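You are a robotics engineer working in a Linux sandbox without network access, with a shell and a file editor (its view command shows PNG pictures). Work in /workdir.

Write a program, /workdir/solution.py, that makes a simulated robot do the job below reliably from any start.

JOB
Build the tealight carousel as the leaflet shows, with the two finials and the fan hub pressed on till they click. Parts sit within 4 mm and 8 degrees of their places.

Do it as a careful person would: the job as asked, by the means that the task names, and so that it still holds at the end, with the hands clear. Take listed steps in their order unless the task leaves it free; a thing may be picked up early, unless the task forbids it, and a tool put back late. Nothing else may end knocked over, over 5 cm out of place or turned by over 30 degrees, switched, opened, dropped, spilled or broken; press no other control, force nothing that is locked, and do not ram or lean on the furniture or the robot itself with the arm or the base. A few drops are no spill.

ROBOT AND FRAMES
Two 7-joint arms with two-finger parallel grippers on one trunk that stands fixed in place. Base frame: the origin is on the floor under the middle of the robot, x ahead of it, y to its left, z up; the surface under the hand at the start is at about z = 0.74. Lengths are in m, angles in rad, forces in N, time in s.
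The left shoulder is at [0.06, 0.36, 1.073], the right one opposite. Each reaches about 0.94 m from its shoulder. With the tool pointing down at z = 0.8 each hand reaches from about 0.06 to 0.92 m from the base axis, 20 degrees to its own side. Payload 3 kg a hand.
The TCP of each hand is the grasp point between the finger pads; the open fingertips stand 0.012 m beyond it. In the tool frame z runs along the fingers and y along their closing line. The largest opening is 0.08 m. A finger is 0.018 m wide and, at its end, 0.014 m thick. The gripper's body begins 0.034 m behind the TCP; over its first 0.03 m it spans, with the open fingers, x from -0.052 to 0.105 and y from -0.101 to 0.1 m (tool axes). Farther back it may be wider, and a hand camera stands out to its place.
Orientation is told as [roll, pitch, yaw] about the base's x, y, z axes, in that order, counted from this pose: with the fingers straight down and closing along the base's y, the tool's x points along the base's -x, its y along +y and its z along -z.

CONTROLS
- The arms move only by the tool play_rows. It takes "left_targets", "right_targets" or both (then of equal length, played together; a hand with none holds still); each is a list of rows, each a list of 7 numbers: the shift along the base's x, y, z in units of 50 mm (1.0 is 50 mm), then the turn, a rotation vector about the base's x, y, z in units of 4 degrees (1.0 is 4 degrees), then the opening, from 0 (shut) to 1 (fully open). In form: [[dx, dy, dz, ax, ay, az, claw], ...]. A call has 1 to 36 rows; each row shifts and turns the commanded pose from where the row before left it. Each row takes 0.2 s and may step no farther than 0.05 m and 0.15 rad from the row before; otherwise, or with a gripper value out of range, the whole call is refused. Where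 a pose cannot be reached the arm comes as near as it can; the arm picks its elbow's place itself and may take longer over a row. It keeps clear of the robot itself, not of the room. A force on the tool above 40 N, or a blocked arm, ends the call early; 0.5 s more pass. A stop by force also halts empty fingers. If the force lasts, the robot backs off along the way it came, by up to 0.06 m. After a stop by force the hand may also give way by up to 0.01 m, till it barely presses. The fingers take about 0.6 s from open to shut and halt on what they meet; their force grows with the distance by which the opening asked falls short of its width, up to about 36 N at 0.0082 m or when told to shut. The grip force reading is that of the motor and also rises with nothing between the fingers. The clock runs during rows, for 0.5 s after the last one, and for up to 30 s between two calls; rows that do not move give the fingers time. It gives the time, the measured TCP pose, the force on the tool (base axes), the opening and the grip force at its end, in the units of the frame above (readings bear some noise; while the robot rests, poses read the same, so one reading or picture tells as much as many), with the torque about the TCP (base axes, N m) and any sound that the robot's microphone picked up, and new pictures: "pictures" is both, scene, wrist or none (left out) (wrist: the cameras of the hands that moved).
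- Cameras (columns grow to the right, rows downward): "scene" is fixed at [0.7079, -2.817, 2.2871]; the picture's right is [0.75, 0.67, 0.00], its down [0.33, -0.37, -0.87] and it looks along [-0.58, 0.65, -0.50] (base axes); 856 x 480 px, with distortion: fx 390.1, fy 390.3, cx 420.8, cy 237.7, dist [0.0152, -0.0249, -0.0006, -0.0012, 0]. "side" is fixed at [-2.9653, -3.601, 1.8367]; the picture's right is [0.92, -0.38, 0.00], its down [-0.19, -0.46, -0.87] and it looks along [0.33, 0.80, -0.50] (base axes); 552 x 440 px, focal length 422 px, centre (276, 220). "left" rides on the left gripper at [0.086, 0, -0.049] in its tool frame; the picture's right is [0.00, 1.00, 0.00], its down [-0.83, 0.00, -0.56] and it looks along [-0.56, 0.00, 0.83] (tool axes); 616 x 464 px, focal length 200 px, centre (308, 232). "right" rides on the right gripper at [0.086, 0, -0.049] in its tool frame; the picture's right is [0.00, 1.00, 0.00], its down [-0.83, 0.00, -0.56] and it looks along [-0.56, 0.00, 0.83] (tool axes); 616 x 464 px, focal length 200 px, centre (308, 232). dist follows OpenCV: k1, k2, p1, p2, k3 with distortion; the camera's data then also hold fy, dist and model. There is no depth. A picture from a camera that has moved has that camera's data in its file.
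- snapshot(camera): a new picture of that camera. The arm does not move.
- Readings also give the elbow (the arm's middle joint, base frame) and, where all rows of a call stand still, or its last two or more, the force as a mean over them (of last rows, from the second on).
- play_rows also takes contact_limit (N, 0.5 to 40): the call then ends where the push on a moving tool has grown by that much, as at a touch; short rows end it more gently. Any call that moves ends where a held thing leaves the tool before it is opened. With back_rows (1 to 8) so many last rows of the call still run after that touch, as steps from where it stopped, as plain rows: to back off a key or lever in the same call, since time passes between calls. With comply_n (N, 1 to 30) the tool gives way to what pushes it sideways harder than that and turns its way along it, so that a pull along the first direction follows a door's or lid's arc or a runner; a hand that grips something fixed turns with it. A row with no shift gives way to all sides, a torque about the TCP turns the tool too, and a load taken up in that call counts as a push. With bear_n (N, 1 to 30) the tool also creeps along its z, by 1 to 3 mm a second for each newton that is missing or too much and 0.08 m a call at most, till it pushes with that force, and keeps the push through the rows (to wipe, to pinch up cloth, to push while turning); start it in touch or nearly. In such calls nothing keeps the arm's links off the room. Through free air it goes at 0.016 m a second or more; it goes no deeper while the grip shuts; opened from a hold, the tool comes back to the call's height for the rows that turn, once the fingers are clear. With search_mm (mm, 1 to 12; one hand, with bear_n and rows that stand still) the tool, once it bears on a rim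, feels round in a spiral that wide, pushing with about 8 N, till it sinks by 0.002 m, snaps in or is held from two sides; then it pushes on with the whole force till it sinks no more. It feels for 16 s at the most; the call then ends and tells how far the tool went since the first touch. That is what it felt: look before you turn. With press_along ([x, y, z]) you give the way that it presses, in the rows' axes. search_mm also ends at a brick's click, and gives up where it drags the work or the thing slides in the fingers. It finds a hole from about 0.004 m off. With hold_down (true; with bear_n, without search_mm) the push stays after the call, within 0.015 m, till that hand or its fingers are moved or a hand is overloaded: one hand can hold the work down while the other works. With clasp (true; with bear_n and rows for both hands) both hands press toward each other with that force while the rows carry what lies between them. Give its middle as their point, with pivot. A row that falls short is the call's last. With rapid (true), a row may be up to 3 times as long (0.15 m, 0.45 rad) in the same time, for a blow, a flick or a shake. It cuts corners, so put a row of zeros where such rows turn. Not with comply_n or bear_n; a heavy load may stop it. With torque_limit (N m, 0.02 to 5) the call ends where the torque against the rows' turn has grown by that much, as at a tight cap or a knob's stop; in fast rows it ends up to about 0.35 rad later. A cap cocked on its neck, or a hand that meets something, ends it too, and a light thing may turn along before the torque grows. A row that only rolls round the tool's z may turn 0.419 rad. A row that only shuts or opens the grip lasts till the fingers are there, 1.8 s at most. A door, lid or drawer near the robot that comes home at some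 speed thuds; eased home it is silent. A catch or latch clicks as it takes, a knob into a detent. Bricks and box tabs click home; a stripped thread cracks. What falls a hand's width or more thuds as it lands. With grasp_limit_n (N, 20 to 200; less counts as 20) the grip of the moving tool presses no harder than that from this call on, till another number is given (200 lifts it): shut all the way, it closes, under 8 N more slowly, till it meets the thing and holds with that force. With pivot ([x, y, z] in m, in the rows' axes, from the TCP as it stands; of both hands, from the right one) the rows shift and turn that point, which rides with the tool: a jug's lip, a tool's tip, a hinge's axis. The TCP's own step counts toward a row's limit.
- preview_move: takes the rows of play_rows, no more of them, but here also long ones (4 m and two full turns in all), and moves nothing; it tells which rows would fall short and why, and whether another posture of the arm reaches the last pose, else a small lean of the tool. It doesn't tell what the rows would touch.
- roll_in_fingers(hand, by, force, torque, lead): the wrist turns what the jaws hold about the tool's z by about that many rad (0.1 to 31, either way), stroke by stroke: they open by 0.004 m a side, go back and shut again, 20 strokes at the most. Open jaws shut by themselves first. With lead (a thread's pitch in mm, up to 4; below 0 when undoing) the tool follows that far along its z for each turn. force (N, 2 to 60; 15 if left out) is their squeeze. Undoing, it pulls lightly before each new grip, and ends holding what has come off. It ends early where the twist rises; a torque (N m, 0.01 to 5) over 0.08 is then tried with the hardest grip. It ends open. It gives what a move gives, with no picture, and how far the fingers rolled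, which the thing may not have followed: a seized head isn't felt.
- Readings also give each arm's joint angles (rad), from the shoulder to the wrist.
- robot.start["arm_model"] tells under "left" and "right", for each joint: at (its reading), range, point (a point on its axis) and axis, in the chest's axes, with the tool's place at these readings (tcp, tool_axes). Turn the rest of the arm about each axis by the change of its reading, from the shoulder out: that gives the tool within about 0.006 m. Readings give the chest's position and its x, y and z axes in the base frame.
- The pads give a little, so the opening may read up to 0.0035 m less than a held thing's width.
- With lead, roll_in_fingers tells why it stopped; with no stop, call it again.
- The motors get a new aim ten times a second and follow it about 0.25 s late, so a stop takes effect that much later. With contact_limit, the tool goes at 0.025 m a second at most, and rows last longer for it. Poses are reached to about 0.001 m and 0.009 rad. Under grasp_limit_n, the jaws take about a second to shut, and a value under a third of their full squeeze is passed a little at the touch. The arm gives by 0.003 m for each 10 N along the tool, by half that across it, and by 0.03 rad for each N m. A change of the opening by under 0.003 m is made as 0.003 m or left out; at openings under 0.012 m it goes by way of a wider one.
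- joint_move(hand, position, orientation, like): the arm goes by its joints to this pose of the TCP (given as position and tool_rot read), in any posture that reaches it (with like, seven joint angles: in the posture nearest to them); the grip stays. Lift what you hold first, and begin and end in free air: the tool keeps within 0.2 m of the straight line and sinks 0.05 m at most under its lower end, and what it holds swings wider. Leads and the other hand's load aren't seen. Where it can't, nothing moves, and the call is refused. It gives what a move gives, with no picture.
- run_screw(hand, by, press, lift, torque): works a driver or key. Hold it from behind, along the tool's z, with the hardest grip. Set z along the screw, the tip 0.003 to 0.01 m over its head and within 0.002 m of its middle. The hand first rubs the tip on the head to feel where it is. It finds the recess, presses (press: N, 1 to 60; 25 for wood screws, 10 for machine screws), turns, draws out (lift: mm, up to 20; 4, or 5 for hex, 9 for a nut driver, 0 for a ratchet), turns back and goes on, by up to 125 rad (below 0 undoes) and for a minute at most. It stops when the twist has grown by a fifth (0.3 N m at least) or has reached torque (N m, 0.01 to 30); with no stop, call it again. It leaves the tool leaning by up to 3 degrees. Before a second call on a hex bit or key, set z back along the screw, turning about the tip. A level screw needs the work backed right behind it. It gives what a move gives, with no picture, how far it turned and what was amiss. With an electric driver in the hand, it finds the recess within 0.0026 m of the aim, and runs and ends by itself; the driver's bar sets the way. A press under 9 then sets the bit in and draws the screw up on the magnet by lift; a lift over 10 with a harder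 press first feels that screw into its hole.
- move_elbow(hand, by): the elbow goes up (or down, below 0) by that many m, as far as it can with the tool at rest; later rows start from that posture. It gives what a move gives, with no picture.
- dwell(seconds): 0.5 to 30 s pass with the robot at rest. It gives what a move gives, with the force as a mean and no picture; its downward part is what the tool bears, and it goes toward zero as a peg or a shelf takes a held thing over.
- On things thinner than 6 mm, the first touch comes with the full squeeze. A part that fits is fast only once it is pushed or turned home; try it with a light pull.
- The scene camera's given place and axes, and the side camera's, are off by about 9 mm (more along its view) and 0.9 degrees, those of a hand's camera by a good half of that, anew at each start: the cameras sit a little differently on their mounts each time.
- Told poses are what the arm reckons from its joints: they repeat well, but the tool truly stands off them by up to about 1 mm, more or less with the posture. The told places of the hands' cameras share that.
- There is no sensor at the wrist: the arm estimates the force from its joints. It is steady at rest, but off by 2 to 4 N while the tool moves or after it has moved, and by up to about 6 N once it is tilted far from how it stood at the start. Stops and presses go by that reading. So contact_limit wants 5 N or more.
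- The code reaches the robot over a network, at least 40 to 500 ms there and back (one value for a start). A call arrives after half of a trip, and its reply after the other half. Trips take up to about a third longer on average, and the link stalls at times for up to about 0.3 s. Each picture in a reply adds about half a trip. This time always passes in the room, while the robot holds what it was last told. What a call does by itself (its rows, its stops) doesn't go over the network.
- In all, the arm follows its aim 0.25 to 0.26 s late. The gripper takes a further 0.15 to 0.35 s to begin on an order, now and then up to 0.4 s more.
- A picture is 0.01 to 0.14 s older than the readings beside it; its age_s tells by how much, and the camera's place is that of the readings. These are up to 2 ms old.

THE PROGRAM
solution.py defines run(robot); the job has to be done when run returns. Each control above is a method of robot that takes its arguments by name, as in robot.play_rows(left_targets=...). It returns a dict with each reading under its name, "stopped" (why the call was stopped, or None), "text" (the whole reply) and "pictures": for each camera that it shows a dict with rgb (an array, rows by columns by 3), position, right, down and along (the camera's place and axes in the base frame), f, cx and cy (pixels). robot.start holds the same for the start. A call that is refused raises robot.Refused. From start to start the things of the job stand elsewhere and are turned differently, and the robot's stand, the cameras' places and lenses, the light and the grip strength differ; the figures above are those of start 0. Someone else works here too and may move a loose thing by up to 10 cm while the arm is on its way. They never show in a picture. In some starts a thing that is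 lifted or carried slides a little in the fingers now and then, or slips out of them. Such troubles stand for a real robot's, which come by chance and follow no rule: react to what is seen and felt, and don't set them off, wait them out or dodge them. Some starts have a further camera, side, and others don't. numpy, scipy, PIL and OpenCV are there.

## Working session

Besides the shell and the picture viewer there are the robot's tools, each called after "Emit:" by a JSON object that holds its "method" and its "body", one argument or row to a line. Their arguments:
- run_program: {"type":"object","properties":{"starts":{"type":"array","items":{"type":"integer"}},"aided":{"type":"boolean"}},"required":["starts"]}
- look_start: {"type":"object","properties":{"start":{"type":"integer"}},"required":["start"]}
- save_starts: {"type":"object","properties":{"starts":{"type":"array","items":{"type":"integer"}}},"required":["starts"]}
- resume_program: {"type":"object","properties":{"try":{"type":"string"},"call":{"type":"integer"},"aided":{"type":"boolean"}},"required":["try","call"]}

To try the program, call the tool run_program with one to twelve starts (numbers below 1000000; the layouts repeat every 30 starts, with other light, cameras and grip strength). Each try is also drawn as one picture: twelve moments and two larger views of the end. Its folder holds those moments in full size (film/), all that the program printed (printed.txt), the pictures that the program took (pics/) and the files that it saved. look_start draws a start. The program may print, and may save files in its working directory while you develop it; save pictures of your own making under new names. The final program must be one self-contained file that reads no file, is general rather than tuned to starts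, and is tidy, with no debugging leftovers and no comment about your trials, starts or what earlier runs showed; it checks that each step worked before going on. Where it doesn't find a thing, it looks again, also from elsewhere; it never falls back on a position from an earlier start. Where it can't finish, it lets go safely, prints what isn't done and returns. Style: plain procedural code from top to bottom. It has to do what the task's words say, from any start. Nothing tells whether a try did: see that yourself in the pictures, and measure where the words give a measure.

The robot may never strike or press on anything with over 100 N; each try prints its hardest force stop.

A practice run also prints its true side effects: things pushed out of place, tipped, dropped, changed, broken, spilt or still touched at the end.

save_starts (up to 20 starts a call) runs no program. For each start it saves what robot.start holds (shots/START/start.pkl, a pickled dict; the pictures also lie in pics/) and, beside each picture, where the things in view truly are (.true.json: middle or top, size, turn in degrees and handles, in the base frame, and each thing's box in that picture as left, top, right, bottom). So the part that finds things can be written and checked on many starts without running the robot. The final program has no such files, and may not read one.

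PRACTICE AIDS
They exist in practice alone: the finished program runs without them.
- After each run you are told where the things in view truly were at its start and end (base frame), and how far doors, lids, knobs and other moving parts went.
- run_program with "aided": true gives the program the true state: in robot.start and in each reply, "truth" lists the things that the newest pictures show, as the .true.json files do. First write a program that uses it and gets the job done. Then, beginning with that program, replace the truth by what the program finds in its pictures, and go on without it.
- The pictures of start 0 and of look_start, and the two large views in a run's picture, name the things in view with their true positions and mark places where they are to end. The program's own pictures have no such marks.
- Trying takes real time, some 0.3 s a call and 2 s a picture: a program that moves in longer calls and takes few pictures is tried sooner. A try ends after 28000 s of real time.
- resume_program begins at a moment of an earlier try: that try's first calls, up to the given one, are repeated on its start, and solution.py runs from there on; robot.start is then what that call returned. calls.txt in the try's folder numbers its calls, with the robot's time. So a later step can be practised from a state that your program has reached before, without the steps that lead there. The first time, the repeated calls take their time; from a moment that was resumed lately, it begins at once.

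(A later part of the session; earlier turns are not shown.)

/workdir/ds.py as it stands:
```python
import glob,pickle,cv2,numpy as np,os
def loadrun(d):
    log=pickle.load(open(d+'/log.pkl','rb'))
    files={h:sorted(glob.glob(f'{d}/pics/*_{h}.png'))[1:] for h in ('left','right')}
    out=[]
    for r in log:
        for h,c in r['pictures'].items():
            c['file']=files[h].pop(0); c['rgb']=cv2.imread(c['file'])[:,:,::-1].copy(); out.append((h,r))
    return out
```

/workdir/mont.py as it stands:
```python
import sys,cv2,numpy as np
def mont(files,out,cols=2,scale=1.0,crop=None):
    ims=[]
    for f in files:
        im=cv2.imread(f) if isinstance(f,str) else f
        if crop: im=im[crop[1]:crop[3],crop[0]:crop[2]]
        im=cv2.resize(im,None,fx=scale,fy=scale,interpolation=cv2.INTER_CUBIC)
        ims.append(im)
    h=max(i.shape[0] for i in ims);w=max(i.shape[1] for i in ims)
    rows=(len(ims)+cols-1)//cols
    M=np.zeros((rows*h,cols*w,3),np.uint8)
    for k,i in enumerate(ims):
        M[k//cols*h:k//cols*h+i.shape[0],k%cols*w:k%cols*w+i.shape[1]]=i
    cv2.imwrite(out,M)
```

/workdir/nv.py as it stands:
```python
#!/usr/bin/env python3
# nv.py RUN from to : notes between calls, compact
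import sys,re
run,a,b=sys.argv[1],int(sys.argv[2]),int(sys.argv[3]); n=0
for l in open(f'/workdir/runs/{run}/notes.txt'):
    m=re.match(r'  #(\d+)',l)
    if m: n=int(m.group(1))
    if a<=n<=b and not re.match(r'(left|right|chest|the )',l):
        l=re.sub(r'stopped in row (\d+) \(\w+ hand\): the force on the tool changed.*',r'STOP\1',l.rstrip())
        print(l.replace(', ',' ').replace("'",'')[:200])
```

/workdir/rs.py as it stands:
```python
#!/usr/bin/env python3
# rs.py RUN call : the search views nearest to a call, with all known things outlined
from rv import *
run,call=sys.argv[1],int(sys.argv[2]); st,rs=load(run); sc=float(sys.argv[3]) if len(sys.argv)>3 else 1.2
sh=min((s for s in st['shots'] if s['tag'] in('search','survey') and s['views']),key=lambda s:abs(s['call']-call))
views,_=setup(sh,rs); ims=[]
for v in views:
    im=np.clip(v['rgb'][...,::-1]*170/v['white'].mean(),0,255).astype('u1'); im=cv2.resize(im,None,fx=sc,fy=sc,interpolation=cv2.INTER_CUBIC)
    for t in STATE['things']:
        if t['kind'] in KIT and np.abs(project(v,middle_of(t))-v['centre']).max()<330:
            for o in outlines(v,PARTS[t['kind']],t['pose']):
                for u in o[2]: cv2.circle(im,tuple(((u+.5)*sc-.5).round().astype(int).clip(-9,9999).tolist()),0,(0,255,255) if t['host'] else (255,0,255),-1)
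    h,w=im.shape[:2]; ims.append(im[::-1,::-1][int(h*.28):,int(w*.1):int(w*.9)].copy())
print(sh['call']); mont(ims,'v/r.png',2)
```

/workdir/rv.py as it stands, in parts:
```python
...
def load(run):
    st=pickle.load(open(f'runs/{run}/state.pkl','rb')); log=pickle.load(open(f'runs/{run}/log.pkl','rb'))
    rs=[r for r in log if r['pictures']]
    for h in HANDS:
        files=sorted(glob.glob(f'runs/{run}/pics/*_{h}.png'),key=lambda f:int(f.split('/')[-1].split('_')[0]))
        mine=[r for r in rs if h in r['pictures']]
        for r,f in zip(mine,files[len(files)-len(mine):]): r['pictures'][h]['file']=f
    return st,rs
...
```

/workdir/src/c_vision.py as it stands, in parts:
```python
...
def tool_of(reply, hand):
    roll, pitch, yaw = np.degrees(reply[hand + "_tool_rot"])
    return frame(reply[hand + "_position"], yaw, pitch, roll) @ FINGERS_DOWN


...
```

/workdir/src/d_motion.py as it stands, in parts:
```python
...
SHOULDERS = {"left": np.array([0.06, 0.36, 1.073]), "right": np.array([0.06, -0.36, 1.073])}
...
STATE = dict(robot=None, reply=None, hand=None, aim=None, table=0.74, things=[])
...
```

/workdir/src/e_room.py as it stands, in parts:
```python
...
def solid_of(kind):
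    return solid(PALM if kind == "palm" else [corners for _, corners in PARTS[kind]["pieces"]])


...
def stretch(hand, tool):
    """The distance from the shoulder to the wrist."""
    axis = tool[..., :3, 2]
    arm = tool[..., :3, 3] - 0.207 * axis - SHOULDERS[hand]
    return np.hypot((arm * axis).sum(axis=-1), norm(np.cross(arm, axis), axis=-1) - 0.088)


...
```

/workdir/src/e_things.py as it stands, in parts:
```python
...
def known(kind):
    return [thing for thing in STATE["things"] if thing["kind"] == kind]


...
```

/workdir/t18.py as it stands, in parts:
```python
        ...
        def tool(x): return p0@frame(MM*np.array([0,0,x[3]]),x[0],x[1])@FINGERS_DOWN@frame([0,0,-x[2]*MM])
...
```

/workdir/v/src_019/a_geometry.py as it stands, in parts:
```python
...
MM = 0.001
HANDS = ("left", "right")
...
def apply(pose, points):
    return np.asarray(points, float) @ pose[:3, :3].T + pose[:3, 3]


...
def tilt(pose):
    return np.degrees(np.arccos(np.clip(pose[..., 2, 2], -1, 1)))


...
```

View /workdir/v/r.png

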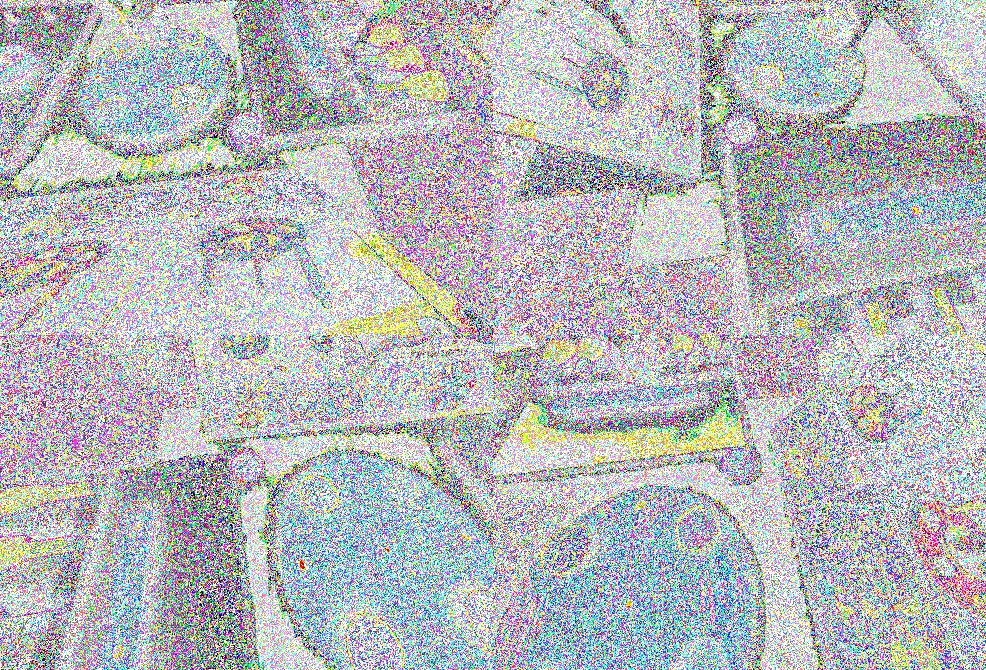

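```bash
cd /workdir && sed -i "s|v\['rgb'\]\[...,::-1\]\*170/v\['white'\].mean()|v['rgb'][...,::-1]*(170/255/v['white'].mean())|" rs.py && python3 rs.py 020_start108 181 1.4
```

```text
181
```

View /workdir/v/r.png

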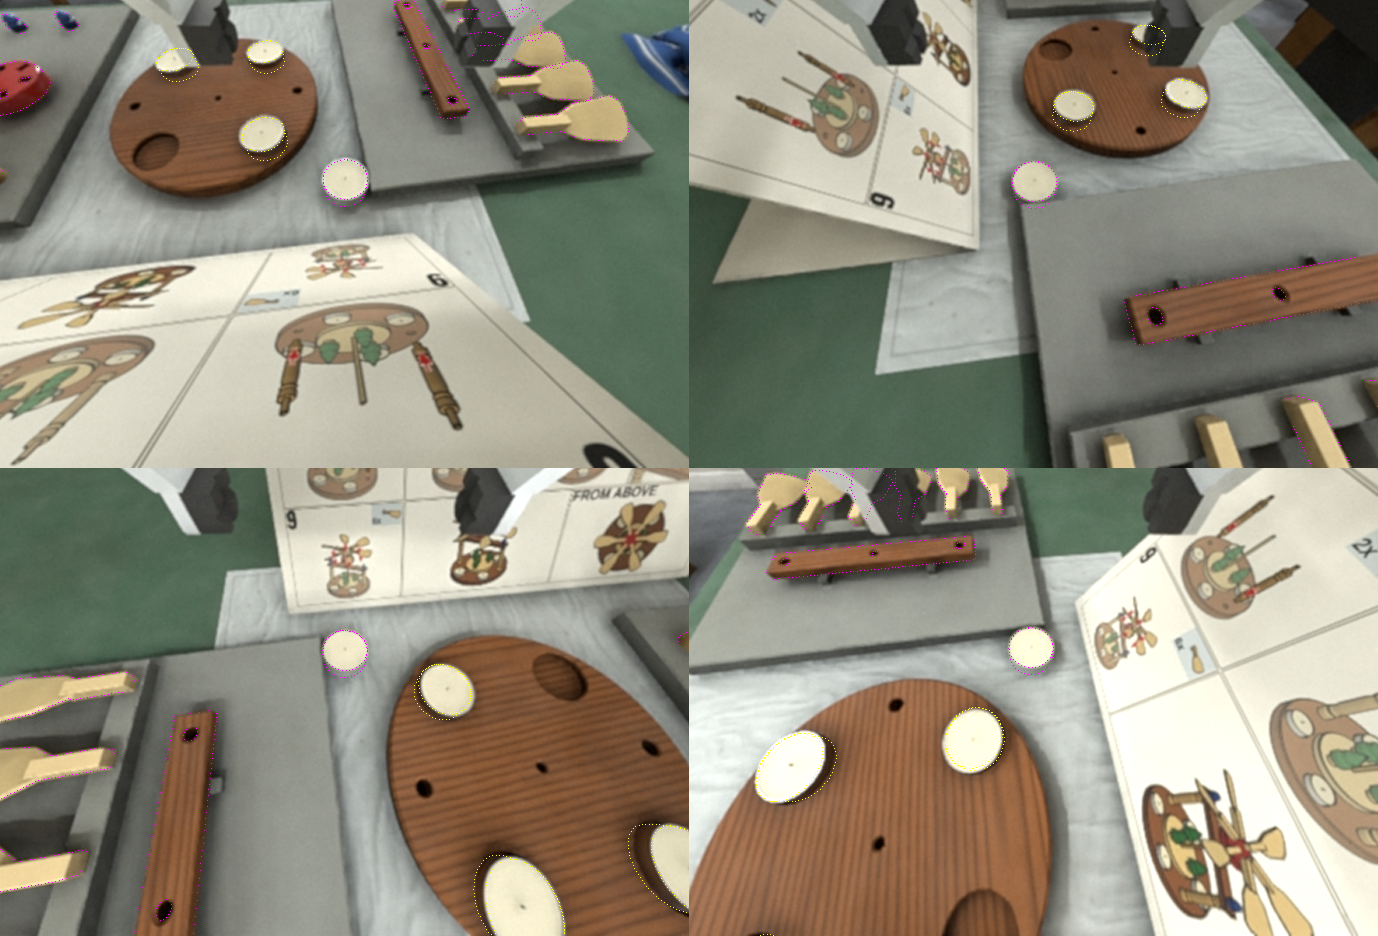

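```bash
cd /workdir && python3 rs.py 020_start84 156 1.3; ./nv.py 020_start84 174 193 | cut -c1-260
```

```text
156
  #174 p l 2  t=317.2 [0.3563 0.3124 0.9154] [0.2 -0.1 85.4] F [-0.4 -1.2 0.1] w 0.0795 0.1    PIC47
  cand tealight True [-157.0952 162.4812 -2.126] 91 score 0.75 good 0.91 low -0.2 True
searched [0.3585 0.336 0.7581] 4 {hub: 1 finial: 2 tree: 3 turntable: 1 pillar: 2 beam: 1 vane: 6 tealight: 4}
CHECKPOINT 174 tealight real 304
choose tealight inf
choose tealight 5.21 left [0.3588 0.336 0.7643 -5.6159 -26.286 0.0] [0.5164 0.1723 0.7851 -65.6159 35.0 -0.0]
  #175 m l 0 {hand: left by: 0.2} t=322.6 [0.356 0.3122 0.9156] [0.2 -0.1 85.4] F [-0.5 -1.2 -0.2] w 0.0795 0.1  {left hand out of reach approached as far as the arm can: row 1} [-0.0078 0.4059 1.3889
  #179 p l 22  t=328.9 [0.404 0.3531 0.8497] [-0.3 -26.4 -5.7] F [0.5 0.3 -0.2] w 0.0495 0.0
  #180 p l 2  t=329.9 [0.4042 0.3526 0.8497] [-0.4 -26.4 -5.6] F [0.4 0.1 0.0] w 0.0495 0.1    PIC48
  #182 p l 6  t=331.9 [0.3892 0.3329 0.8243] [0.1 -26.3 -5.6] F [-0.3 -0.5 0.8] w 0.0495 0.2
  #183 p l 2  t=332.9 [0.3895 0.3333 0.8244] [0.1 -26.3 -5.6] F [-0.2 -0.3 0.6] w 0.0495 0.1    PIC49
locate tealight 2 0.91 [-1.3 0.3 0.3 -0.3 0.8 0.3] [0.3723 0.3348 0.7591] tilt 90.5
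   shown 437 0.91
   shown 224 0.87
  #184 p l 6  t=335.0 [0.3579 0.3363 0.795] [-0.3 -25.5 -5.4] F [-0.2 0.4 0.0] w 0.0495 0.1
  #185 p l 7 {contact_limit: 7} t=337.1 [0.3579 0.3361 0.7649] [-0.4 -25.5 -5.0] F [-0.6 -0.1 -0.4] w 0.0495 0.0
  #186 p l 2  t=338.9 [0.3579 0.3363 0.7645] [-0.4 -25.5 -5.0] F [-0.7 -0.2 -0.4] w 0.0363 43.1
  #187 p l 4  t=340.4 [0.3579 0.3363 0.78] [-0.4 -25.5 -5.0] F [-0.1 0.2 -1.1] w 0.0363 43.2
  #188 p l 22  t=343.4 [0.3926 0.3007 0.83] [-0.2 -12.1 -18.1] F [0.7 0.6 -0.2] w 0.0363 42.9  {left hand out of reach approached as far as the arm can: "row 8 (row 8: the arm would meet the robots bo
  #189 p l 12 {contact_limit: 6} t=346.4 [0.3926 0.3002 0.7834] [-0.2 -12.1 -18.1] F [-0.6 -0.9 -0.1] w 0.0363 43.0
  #190 p l 2  t=347.8 [0.3924 0.3001 0.7831] [-0.2 -12.1 -18.1] F [-0.6 -1.1 0.2] w 0.0502 0.0
  #191 p l 6  t=349.6 [0.3931 0.3005 0.8174] [-0.3 -12.1 -18.1] F [-0.9 0.0 -0.9] w 0.0502 0.0
SAY setback tealight at call 191 shunt
  preview left hand would fall short: row 1 2 3 4 5 6 7 8 9 10 11 12 13 14 15 16 17 18 19 20 21 22 23 24 25 26 27 28 29 30 (row 1: the arm would meet the robots body; short by 0.008 m and 0.0 rad; ano
  preview left hand would fall short: row 1 2 3 4 5 (row 1: the arm would meet the robots body; short by 0.008 m and 0.0 rad; another posture of the arm reaches the last pose)
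  preview left hand would fall short: row 1 2 3 4 5 (row 1: the arm would meet the robots body; short by 0.008 m and 0.0 rad; another posture of the arm reaches the last pose)
  preview left hand would fall short: row 1 2 3 4 5 (row 1: the arm would meet the robots body; short by 0.008 m and 0.0 rad; another posture of the arm reaches the last pose)
searched [0.3909 0.3007 0.7783] 0 {hub: 1 finial: 2 tree: 3 turntable: 1 pillar: 2 beam: 1 vane: 6 tealight: 3}
  preview left hand would fall short: row 1 2 3 4 5 (row 1: the arm would meet the robots body; short by 0.008 m and 0.0 rad; another posture of the arm reaches the last pose)
  preview left hand would fall short: row 1 2 3 4 5 (row 1: the arm would meet the robots body; short by 0.008 m and 0.0 rad; another posture of the arm reaches the last pose)
  preview left hand would fall short: row 1 2 3 4 5 (row 1: the arm would meet the robots body; short by 0.008 m and 0.0 rad; another posture of the arm reaches the last pose)
  preview left hand would fall short: row 1 2 3 4 5 (row 1: the arm would meet the robots body; short by 0.008 m and 0.0 rad; another posture of the arm reaches the last pose)
searched [0.3758 0.3936 0.76] 0 {hub: 1 finial: 2 tree: 3 turntable: 1 pillar: 2 beam: 1 vane: 6 tealight: 3}
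  preview left hand would fall short: row 1 2 3 4 5 6 7 8 9 10 11 12 13 14 15 16 17 18 19 20 21 22 23 24 25 26 27 28 29 30 (row 1: the arm would meet the robots body; short by 0.008 m and 0.0 rad; ano
  preview left hand would fall short: row 1 2 3 4 5 (row 1: the arm would meet the robots body; short by 0.008 m and 0.0 rad; another posture of the arm reaches the last pose)
  preview left hand would fall short: row 1 2 3 4 5 (row 1: the arm would meet the robots body; short by 0.008 m and 0.0 rad; another posture of the arm reaches the last pose)
  preview left hand would fall short: row 1 2 3 4 5 (row 1: the arm would meet the robots body; short by 0.008 m and 0.0 rad; another posture of the arm reaches the last pose)
searched [0.3758 0.1736 0.76] 0 {hub: 1 finial: 2 tree: 3 turntable: 1 pillar: 2 beam: 1 vane: 6 tealight: 3}
  preview left hand would fall short: row 1 2 3 4 5 (row 1: the arm would meet the robots body; short by 0.008 m and 0.0 rad; another posture of the arm reaches the last pose)
  preview left hand would fall short: row 1 2 3 4 5 (row 1: the arm would meet the robots body; short by 0.008 m and 0.0 rad; another posture of the arm reaches the last pose)
  preview left hand would fall short: row 1 2 3 4 5 (row 1: the arm would meet the robots body; short by 0.008 m and 0.0 rad; another posture of the arm reaches the last pose)
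  preview left hand would fall short: row 1 2 3 4 5 (row 1: the arm would meet the robots body; short by 0.008 m and 0.0 rad; another posture of the arm reaches the last pose)
searched [0.5958 0.3936 0.76] 0 {hub: 1 finial: 2 tree: 3 turntable: 1 pillar: 2 beam: 1 vane: 6 tealight: 3}
  preview left hand would fall short: row 1 2 3 4 5 6 7 8 9 10 11 12 13 14 15 16 17 18 19 20 21 22 23 24 25 26 27 28 29 30 (row 1: the arm would meet the robots body; short by 0.008 m and 0.0 rad; ano
  preview left hand would fall short: row 1 2 3 4 5 (row 1: the arm would meet the robots body; short by 0.008 m and 0.0 rad; another posture of the arm reaches the last pose)
  preview left hand would fall short: row 1 2 3 4 5 (row 1: the arm would meet the robots body; short by 0.008 m and 0.0 rad; another posture of the arm reaches the last pose)
  preview left hand would fall short: row 1 2 3 4 5 (row 1: the arm would meet the robots body; short by 0.008 m and 0.0 rad; another posture of the arm reaches the last pose)
searched [0.5958 0.1736 0.76] 0 {hub: 1 finial: 2 tree: 3 turntable: 1 pillar: 2 beam: 1 vane: 6 tealight: 3}
  preview left hand would fall short: row 1 2 3 4 5 (row 1: the arm would meet the robots body; short by 0.008 m and 0.0 rad; another posture of the arm reaches the last pose)
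  preview left hand would fall short: row 1 2 3 4 5 (row 1: the arm would meet the robots body; short by 0.008 m and 0.0 rad; another posture of the arm reaches the last pose)
  preview left hand would fall short: row 1 2 3 4 5 (row 1: the arm would meet the robots body; short by 0.008 m and 0.0 rad; another posture of the arm reaches the last pose)
  preview left hand would fall short: row 1 2 3 4 5 (row 1: the arm would meet the robots body; short by 0.008 m and 0.0 rad; another posture of the arm reaches the last pose)
searched [0.3758 0.6136 0.76] 0 {hub: 1 finial: 2 tree: 3 turntable: 1 pillar: 2 beam: 1 vane: 6 tealight: 3}
```

View /workdir/v/r.png

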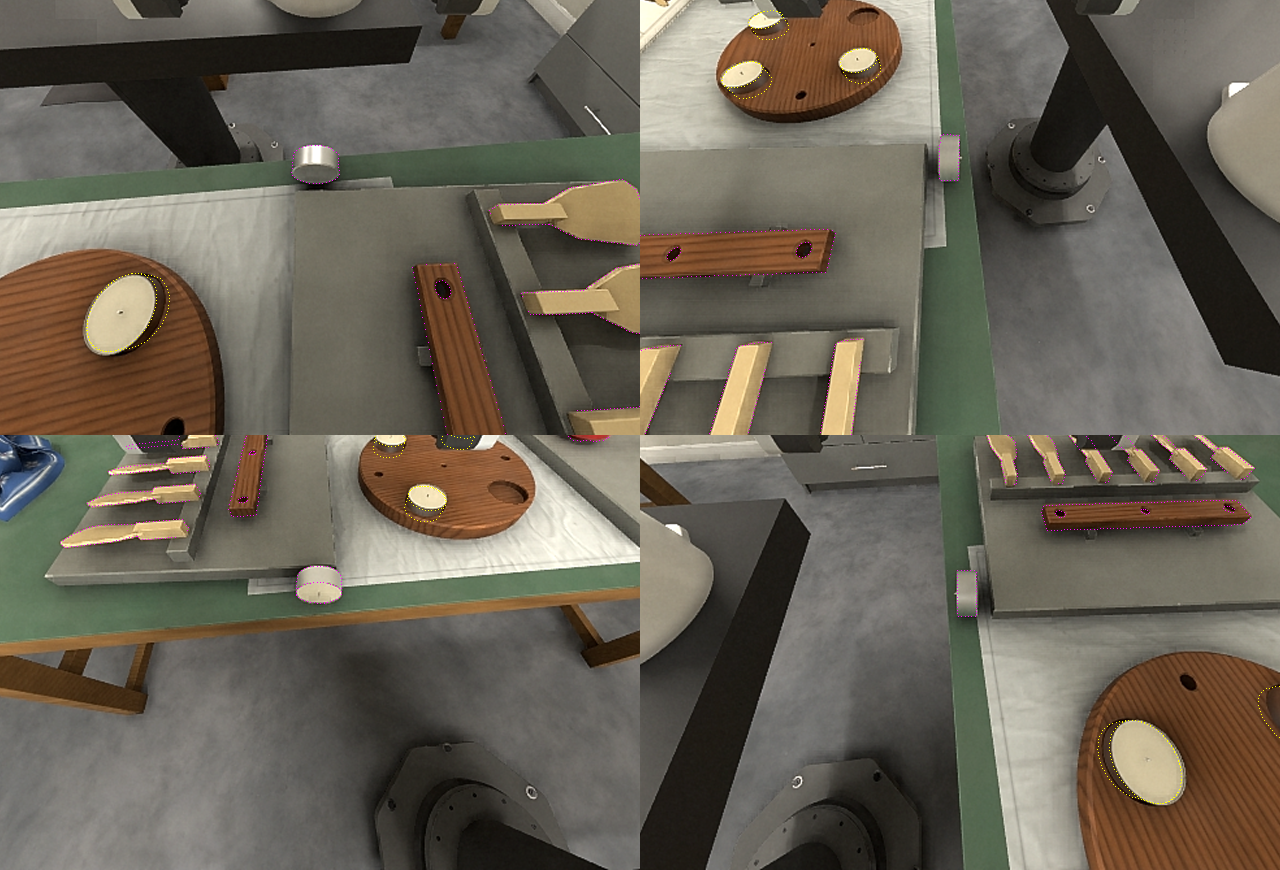

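```bash
cd /workdir && python3 - <<'E'
import pickle,numpy as np
np.set_printoptions(precision=3,suppress=True,linewidth=170)
L=pickle.load(open('runs/020_start84/log.pkl','rb'))
for n in list(range(136,146))+list(range(160,196)):
    r=L[n-1]
    if 'left_position' in r: print(n,np.array(r['left_position']),np.degrees(r['left_tool_rot']).round(0),np.array(r['left_joint angles']),np.array(r['left_elbow']),[v for k,v in r.items() if 'out of reach' in k])
    else: print(n,r['text'][:420].replace('\n',' '))
import glob
s=pickle.load(open('shots/0/start.pkl','rb')); print(s['arm_model']['left'])
E
```

```text
136 [0.568 0.226 0.805] [ -1.  -0. -54.] [ 0.679  0.459 -0.384  2.279  0.408  0.468 -0.988] [0.242 0.253 1.322] []
137 [0.568 0.226 0.805] [ -1.  -0. -54.] [ 0.679  0.459 -0.384  2.278  0.408  0.468 -0.988] [0.242 0.253 1.322] []
138 left hand would fall short: row 25, 26, 27, 28, 29, 30 (row 25: the arm would meet the robot's body; short by 0.007 m and 0.087 rad; no clear posture reaches the last pose from here; it does with the tool turned by [0.175, -0.017, 0.192] rad about the base axes)
139 [0.329 0.551 1.05 ] [ 0. -0. -0.] [ 0.086 -0.846 -0.653  2.731 -0.515  1.187 -0.182] [-0.129  0.426  1.331] []
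140 [0.33 0.55 1.05] [ 0. -0. -0.] [-0.368 -0.698 -0.237  2.754 -0.175  1.073 -0.475] [-0.079  0.327  1.367] ['row 1']
141 every row is in reach
142 every row is in reach
143 right hand would fall short: row 20, 21, 22, 23, 24, 25, 26, 27, 28, 29, 30 (row 20: the arm would meet the other arm; short by 0.063 m and 0.209 rad; no clear posture reaches the last pose from here; it does with the tool turned by [0.052, 0.524, 0.0] rad about the base axes)
144 right hand would fall short: row 21, 22, 23, 24, 25, 26, 27, 28, 29, 30 (row 21: the arm would meet the other arm; short by 0.032 m and 0.105 rad; another posture of the arm reaches the last pose)
145 every row is in reach
160 every row is in reach
161 right hand would fall short: row 21, 22, 23, 24, 25, 26, 27, 28, 29, 30 (row 21: the arm would meet the other arm; short by 0.019 m and 0.0 rad; no clear posture reaches the last pose from here; it does with the tool turned by [0.227, -0.017, 0.14] rad about the base axes)
162 right hand would fall short: row 21, 22 (row 21: the arm would meet the other arm; short by 0.012 m and 0.035 rad; another posture of the arm reaches the last pose)
163 every row is in reach
164 [0.382 0.333 0.916] [ -0.   0. 175.] [ 0.801 -0.55  -0.867  2.918 -0.658  0.712 -2.683] [0.022 0.49  1.37 ] []
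165 [0.382 0.333 0.916] [ -0.   0. 175.] [ 0.799 -0.552 -0.866  2.918 -0.66   0.712 -2.681] [0.021 0.49  1.37 ] []
166 every row is in reach
167 [0.361 0.36  0.916] [  0.   0. -95.] [ 0.442 -0.543 -0.569  3.    -0.468  0.665 -1.332] [-0.015  0.444  1.38 ] []
168 [0.361 0.36  0.916] [  0.   0. -95.] [ 0.442 -0.541 -0.569  3.    -0.468  0.665 -1.332] [-0.015  0.444  1.38 ] []
169 every row is in reach
170 [0.334 0.338 0.915] [ 0. -0. -4.] [ 0.785 -0.831 -0.958  3.033 -0.885  0.895  0.595] [-0.034  0.55   1.321] []
171 [0.334 0.338 0.915] [ 0. -0. -5.] [ 0.785 -0.831 -0.958  3.033 -0.885  0.895  0.595] [-0.034  0.55   1.321] []
172 every row is in reach
173 [0.356 0.312 0.915] [ 0. -0. 85.] [ 0.682 -0.569 -0.67   2.993 -0.553  0.695  2.03 ] [0.002 0.473 1.374] []
174 [0.356 0.312 0.915] [ 0. -0. 85.] [ 0.682 -0.569 -0.67   2.993 -0.553  0.695  2.03 ] [0.002 0.473 1.374] []
175 [0.356 0.312 0.916] [ 0. -0. 85.] [ 0.347 -0.496 -0.243  3.016 -0.201  0.621  1.787] [-0.008  0.406  1.389] ['row 1']
176 every row is in reach
177 every row is in reach
178 every row is in reach
179 [0.404 0.353 0.85 ] [ -0. -26.  -6.] [ 1.379 -0.368 -1.717  2.794 -2.304  0.182  1.758] [0.116 0.498 1.363] []
180 [0.404 0.353 0.85 ] [ -0. -26.  -6.] [ 1.382 -0.368 -1.719  2.794 -2.302  0.182  1.758] [0.117 0.498 1.363] []
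181 every row is in reach
182 [0.389 0.333 0.824] [  0. -26.  -6.] [ 1.477 -0.525 -1.81   2.848 -2.339  0.375  1.745] [0.123 0.542 1.337] []
183 [0.39  0.333 0.824] [  0. -26.  -6.] [ 1.478 -0.524 -1.81   2.847 -2.335  0.374  1.744] [0.124 0.541 1.337] []
184 [0.358 0.336 0.795] [ -0. -25.  -5.] [ 1.475 -0.654 -1.941  2.906 -2.47   0.496  1.723] [0.116 0.582 1.306] []
185 [0.358 0.336 0.765] [ -0. -25.  -5.] [ 1.543 -0.812 -2.093  2.878 -2.552  0.618  1.676] [0.124 0.62  1.26 ] []
186 [0.358 0.336 0.764] [ -0. -25.  -5.] [ 1.545 -0.813 -2.094  2.878 -2.552  0.62   1.676] [0.125 0.62  1.26 ] []
187 [0.358 0.336 0.78 ] [ -0. -25.  -5.] [ 1.491 -0.764 -2.019  2.899 -2.499  0.583  1.662] [0.115 0.61  1.276] []
188 [0.393 0.301 0.83 ] [ -0. -12. -18.] [ 2.04  -0.138 -2.194  2.873 -1.34   0.01   0.855] [0.161 0.411 1.379] ["row 8 (row 8: the arm would meet the robot's body; short by 0.007 m and 0.052 rad)"]
189 [0.393 0.3   0.783] [ -0. -12. -18.] [ 2.126 -0.442 -2.318  2.723 -1.913  0.211  1.316] [0.209 0.486 1.335] []
190 [0.392 0.3   0.783] [ -0. -12. -18.] [ 2.126 -0.443 -2.318  2.723 -1.916  0.213  1.318] [0.21  0.486 1.334] []
191 [0.393 0.3   0.817] [ -0. -12. -18.] [ 2.121 -0.23  -2.293  2.806 -1.602  0.065  1.079] [0.178 0.435 1.368] []
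192 left hand would fall short: row 1, 2, 3, 4, 5, 6, 7, 8, 9, 10, 11, 12, 13, 14, 15, 16, 17, 18, 19, 20, 21, 22, 23, 24, 25, 26, 27, 28, 29, 30 (row 1: the arm would meet the robot's body; short by 0.008 m and 0.0 rad; another posture of the arm reaches the last pose)
193 left hand would fall short: row 1, 2, 3, 4, 5 (row 1: the arm would meet the robot's body; short by 0.008 m and 0.0 rad; another posture of the arm reaches the last pose)
194 left hand would fall short: row 1, 2, 3, 4, 5 (row 1: the arm would meet the robot's body; short by 0.008 m and 0.0 rad; another posture of the arm reaches the last pose)
195 left hand would fall short: row 1, 2, 3, 4, 5 (row 1: the arm would meet the robot's body; short by 0.008 m and 0.0 rad; another posture of the arm reaches the last pose)
{'at': [0.1775, -0.30508, 0.13666, 2.44276, 0.04765, 1.00304, 0.28117], 'range': [[-2.86234, 2.86234], [-1.72788, 1.72788], [-2.86234, 2.86234], [0.10472, 3.03687], [-2.86234, 2.86234], [-0.57596, 3.12414], [-3.64774, 2.07694]], 'point': [[0.06, 0.36, 0.0], [0.06, 0.36, 0.0], [-0.0335, 0.3768, 0.3014], [0.0413, 0.3519, 0.326], [0.3936, 0.2458, 0.1885], [0.3936, 0.2458, 0.1885], [0.478, 0.2214, 0.0814]], 'axis': [[0.0, 0.0, -1.0], [0.1765, 0.9843, 0.0], [0.2957, -0.053, -0.9538], [0.3028, 0.9522, 0.041], [-0.8093, 0.2342, 0.5387], [0.2785, 0.9604, 0.0008], [0.0008, -0.0011, 1.0]], 'slides': [False, False, False, False, False, False, False], 'tcp': [0.4779, 0.2215, -0.0186], 'tool_axes': [[-1.0, 0.0011, 0.0008], [0.0011, 1.0, 0.0011], [-0.0008, 0.0011, -1.0]]}
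```

View /workdir/runs/020_start84/film.png

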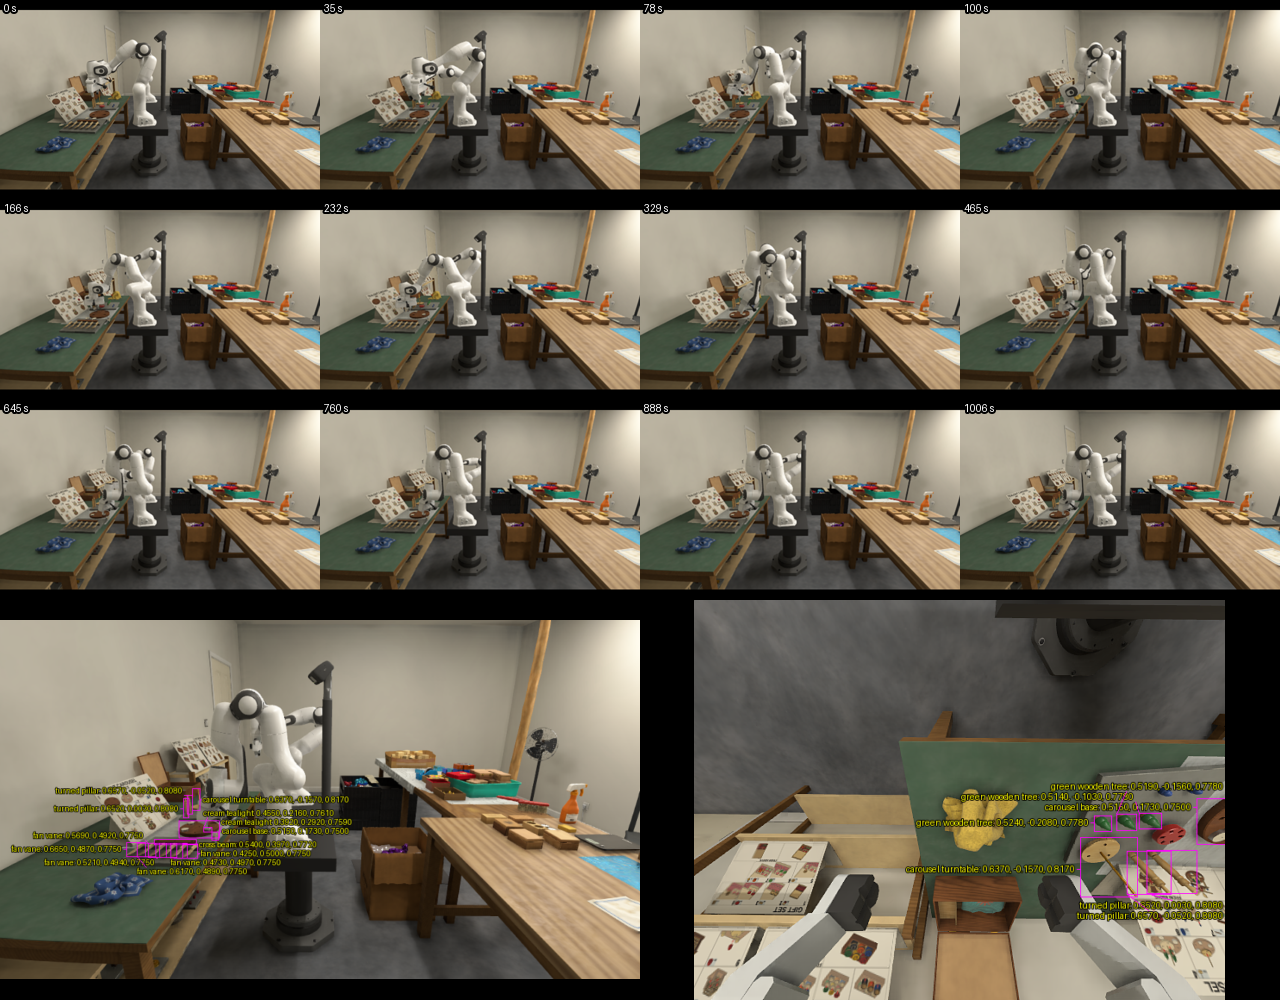

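```bash
cd /workdir && cat > t27.py <<'E'
from dev import *
import re
def bend(hand,tool):
    axis = tool[..., :3, 2]; arm = tool[..., :3, 3] - 0.207 * axis - SHOULDERS[hand]
    L=stretch(hand,tool)
    th=np.degrees(np.arctan2(norm(np.cross(arm, axis), axis=-1) - 0.088,(arm * axis).sum(axis=-1)))
    return th-12.1-np.degrees(np.arccos(np.clip((L*L+0.0476)/(0.7856*L),-1,1)))
R=[]
for f in sorted(glob.glob('runs/0[12][0-9]_*/log.pkl')):
    if f[5:8]<'017': continue
    L=pickle.load(open(f,'rb')); last={}
    for n,r in enumerate(L):
        if 'left_position' not in r: continue
        for h in HANDS:
            q=np.array(r[h+'_joint angles'])
            if h in last and np.abs(q-last[h]).max()<0.02: continue
            last[h]=q; t=tool_of(r,h); short=[v for k,v in r.items() if 'out of reach' in k and h in k and v!='row 1']
            R.append((f[5:16],n+1,h,bend(h,t),stretch(h,t),180-tilt(t),q,short))
B=np.array([r[3] for r in R]); S=np.array([r[4] for r in R]); Q=np.array([r[6] for r in R])
for lo,hi in ((-90,-45),(-45,-30),(-30,-20),(-20,-10),(-10,0),(0,10),(10,20),(20,200)):
    m=(B>=lo)&(B<hi)
    if m.any(): print(lo,hi,m.sum(),'|q5| pct',np.percentile(np.abs(Q[m,4]),[10,50,90,100]),'q6',np.percentile(Q[m,5],[0,10,50,90]),'L',np.percentile(S[m],[0,10,50,90]))
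for r in R:
    if r[7]: print(r[:3],'b %.0f L %.2f lean %.0f'%r[3:6],r[6],r[7][0][:110])
E
python3 t27.py
```

```text
-90 -45 4 |q5| pct [2.48 2.53 2.6  2.62] q6 [0.5  0.52 0.6  0.66] L [0.18 0.19 0.19 0.2 ]
-45 -30 1 |q5| pct [2.34 2.34 2.34 2.34] q6 [0.38 0.38 0.38 0.38] L [0.19 0.19 0.19 0.19]
-30 -20 2 |q5| pct [2.04 2.16 2.28 2.3 ] q6 [0.18 0.24 0.46 0.69] L [0.19 0.19 0.19 0.19]
-20 -10 8 |q5| pct [1.75 1.83 1.91 1.91] q6 [0.21 0.26 0.38 0.54] L [0.23 0.23 0.26 0.31]
-10 0 38 |q5| pct [0.05 0.23 1.34 1.7 ] q6 [-0.1  -0.06 -0.01  0.01] L [0.21 0.22 0.33 0.53]
0 10 183 |q5| pct [0.1  0.3  1.08 1.5 ] q6 [0.01 0.05 0.15 0.32] L [0.19 0.23 0.3  0.46]
10 20 646 |q5| pct [0.06 0.24 0.7  1.16] q6 [0.18 0.22 0.3  0.38] L [0.19 0.28 0.35 0.43]
20 200 8088 |q5| pct [0.04 0.24 0.71 1.5 ] q6 [0.35 0.52 0.79 1.12] L [0.19 0.3  0.5  0.62]
('018_start70', 385, 'left') b 33 L 0.36 lean 0 [-1.07  0.04  1.64  2.56 -0.09  0.58 -0.79] row 10 (row 10: the arm can't take that pose from this posture; short by 0.0 m and 0.0 rad)
('020_start84', 188, 'left') b -6 L 0.22 lean 12 [ 2.04 -0.14 -2.19  2.87 -1.34  0.01  0.85] row 8 (row 8: the arm would meet the robot's body; short by 0.007 m and 0.052 rad)
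('020_start84', 216, 'left') b -6 L 0.22 lean 12 [ 2.06 -0.13 -2.21  2.88 -1.33  0.    0.84] row 1 (row 1: the arm would meet the robot's body; short by 0.007 m and 0.0 rad)
```

```bash
cd /workdir && cat > t28.py <<'E'
# all surveyed tealights: where they lie, from the base and in the rack's frame
from dev import *
seen={}
for f in sorted(glob.glob('runs/0[12][0-9]_*/state.pkl')):
    if f[5:8]<'018': continue
    s=int(f.split('start')[1].split('/')[0]); st=pickle.load(open(f,'rb'))
    if not st['checks']: continue
    arms,state=pickle.loads(st['checks'][min(st['checks'])]); seen[s%30]=(s,arms,state)
pickle.dump(seen,open('v/layouts.pkl','wb'))
for k,(s,arms,state) in sorted(seen.items()):
    STATE.update(state); rack=known('rack')[0]['pose']; b=known('base')[0]['pose']
    print(k,s,'leaflet',((known('leaflet')[0]['pose']-b)[:2,3]/MM).round(),' | '.join('%s t%d low%d'%((apply(inv(rack),apply(t['pose'],[0,0,.0075]))[:2]/MM).round().astype(int).tolist(),tilt(t['pose']),(apply(t['pose'],solid_of('tealight')['points'])[:,2].min()-STATE['table'])/MM) for t in known('tealight')))
print(sorted(set(range(30))-set(seen)))
E
python3 t28.py
```

```text
0 90 leaflet [200.  -5.] [193, -43] t0 low0 | [-63, -109] t0 low18 | [35, -103] t0 low18 | [-124, -106] t0 low18
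1 91 leaflet [127.  -1.] [183, 10] t0 low1 | [35, -104] t0 low18 | [-94, -94] t0 low18 | [-31, -152] t89 low0
2 62 leaflet [159.  14.] [148, -107] t0 low18 | [-35, -103] t0 low18 | [35, -103] t0 low18 | [-143, -58] t0 low18
3 63 leaflet [166.  45.] [-41, -129] t0 low18 | [-140, -45] t0 low20 | [-148, -116] t0 low19 | [139, -145] t38 low0
4 94 leaflet [123.  11.] [199, 6] t0 low0 | [-35, -103] t0 low18 | [35, -103] t0 low18 | [-169, -86] t91 low0
5 65 leaflet [148.  10.] [55, -123] t0 low18 | [-35, -103] t0 low18 | [-168, -100] t91 low0 | [171, -65] t92 low0
6 66 leaflet [169. -36.] [203, 9] t0 low0 | [64, -110] t0 low18 | [-124, -110] t0 low19 | [-41, -150] t89 low0
7 67 leaflet [195.  -0.] [-35, -103] t0 low18 | [-99, -122] t0 low18 | [105, -103] t0 low18 | [47, -140] t50 low0
8 68 leaflet [133.  -3.] [201, -30] t0 low0 | [35, -103] t0 low18 | [-35, -104] t0 low19 | [-132, -113] t0 low19
9 99 leaflet [195.  -4.] [188, 8] t0 low1 | [-98, -118] t0 low19 | [35, -103] t0 low18 | [-22, -139] t54 low0
10 70 leaflet [190. -47.] [137, -92] t0 low18 | [-35, -103] t0 low19 | [35, -103] t0 low19 | [-168, -35] t92 low0
11 71 leaflet [164.  45.] [-25, -123] t0 low18 | [66, -126] t0 low18 | [130, -141] t46 low0 | [-148, -141] t45 low0
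12 72 leaflet [183.  18.] [146, -150] t0 low0 | [-61, -125] t0 low18 | [35, -103] t0 low18 | [-134, -114] t0 low18
13 73 leaflet [201. -18.] [145, -37] t0 low18 | [-18, -92] t0 low18 | [35, -103] t0 low18 | [-96, -144] t41 low0
14 74 leaflet [154.  -9.] [207, 34] t0 low1 | [35, -103] t0 low18 | [-35, -103] t0 low19 | [-98, -120] t0 low19
15 75 leaflet [158.  -7.] [135, -123] t0 low19 | [35, -103] t0 low19 | [-34, -103] t0 low18 | [-147, -95] t0 low18
16 76 leaflet [151.  12.] [-41, -122] t0 low18 | [-137, -123] t0 low18 | [30, -93] t0 low19 | [168, -95] t91 low0
17 77 leaflet [177. -27.] [138, -99] t0 low18 | [9, -94] t0 low18 | [-132, -38] t0 low18 | [-130, -139] t54 low0
18 108 leaflet [149. -43.] [135, -151] t0 low0 | [-48, -117] t0 low18 | [27, -97] t0 low18 | [-127, -150] t89 low0
19 79 leaflet [138.  -5.] [129, -129] t0 low18 | [37, -118] t0 low18 | [-35, -103] t0 low19 | [-149, -44] t0 low19
20 80 leaflet [210. -18.] [131, -63] t0 low18 | [51, -91] t0 low19 | [-35, -103] t0 low18 | [-126, -143] t39 low0
21 81 leaflet [204. -21.] [145, -92] t0 low18 | [-35, -104] t0 low17 | [36, -104] t0 low18 | [-109, -129] t0 low19
22 112 leaflet [188.  66.] [-36, -103] t0 low19 | [34, -103] t0 low18 | [-105, -103] t0 low18 | [169, -118] t92 low0
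23 83 leaflet [169.   1.] [209, 15] t0 low0 | [35, -103] t0 low18 | [-149, -61] t0 low19 | [-41, -151] t89 low0
24 84 leaflet [220.  -1.] [209, 20] t0 low1 | [-35, -103] t0 low18 | [35, -103] t0 low18 | [-170, -114] t90 low0
25 85 leaflet [170.  10.] [129, -125] t0 low18 | [35, -103] t0 low18 | [-80, -110] t0 low18 | [-160, -75] t47 low0
26 86 leaflet [183. -50.] [143, -32] t0 low18 | [-35, -103] t0 low18 | [35, -103] t0 low18 | [-171, -103] t92 low0
27 87 leaflet [165.  77.] [143, -117] t0 low18 | [34, -103] t0 low18 | [-40, -151] t89 low0 | [-149, -148] t91 low0
28 88 leaflet [135. -13.] [199, -10] t0 low0 | [-36, -103] t0 low18 | [19, -140] t51 low0 | [-111, -139] t54 low0
29 89 leaflet [209. -10.] [-64, -122] t0 low18 | [70, -119] t0 low18 | [-138, -61] t0 low19 | [134, -142] t43 low0
[]
```

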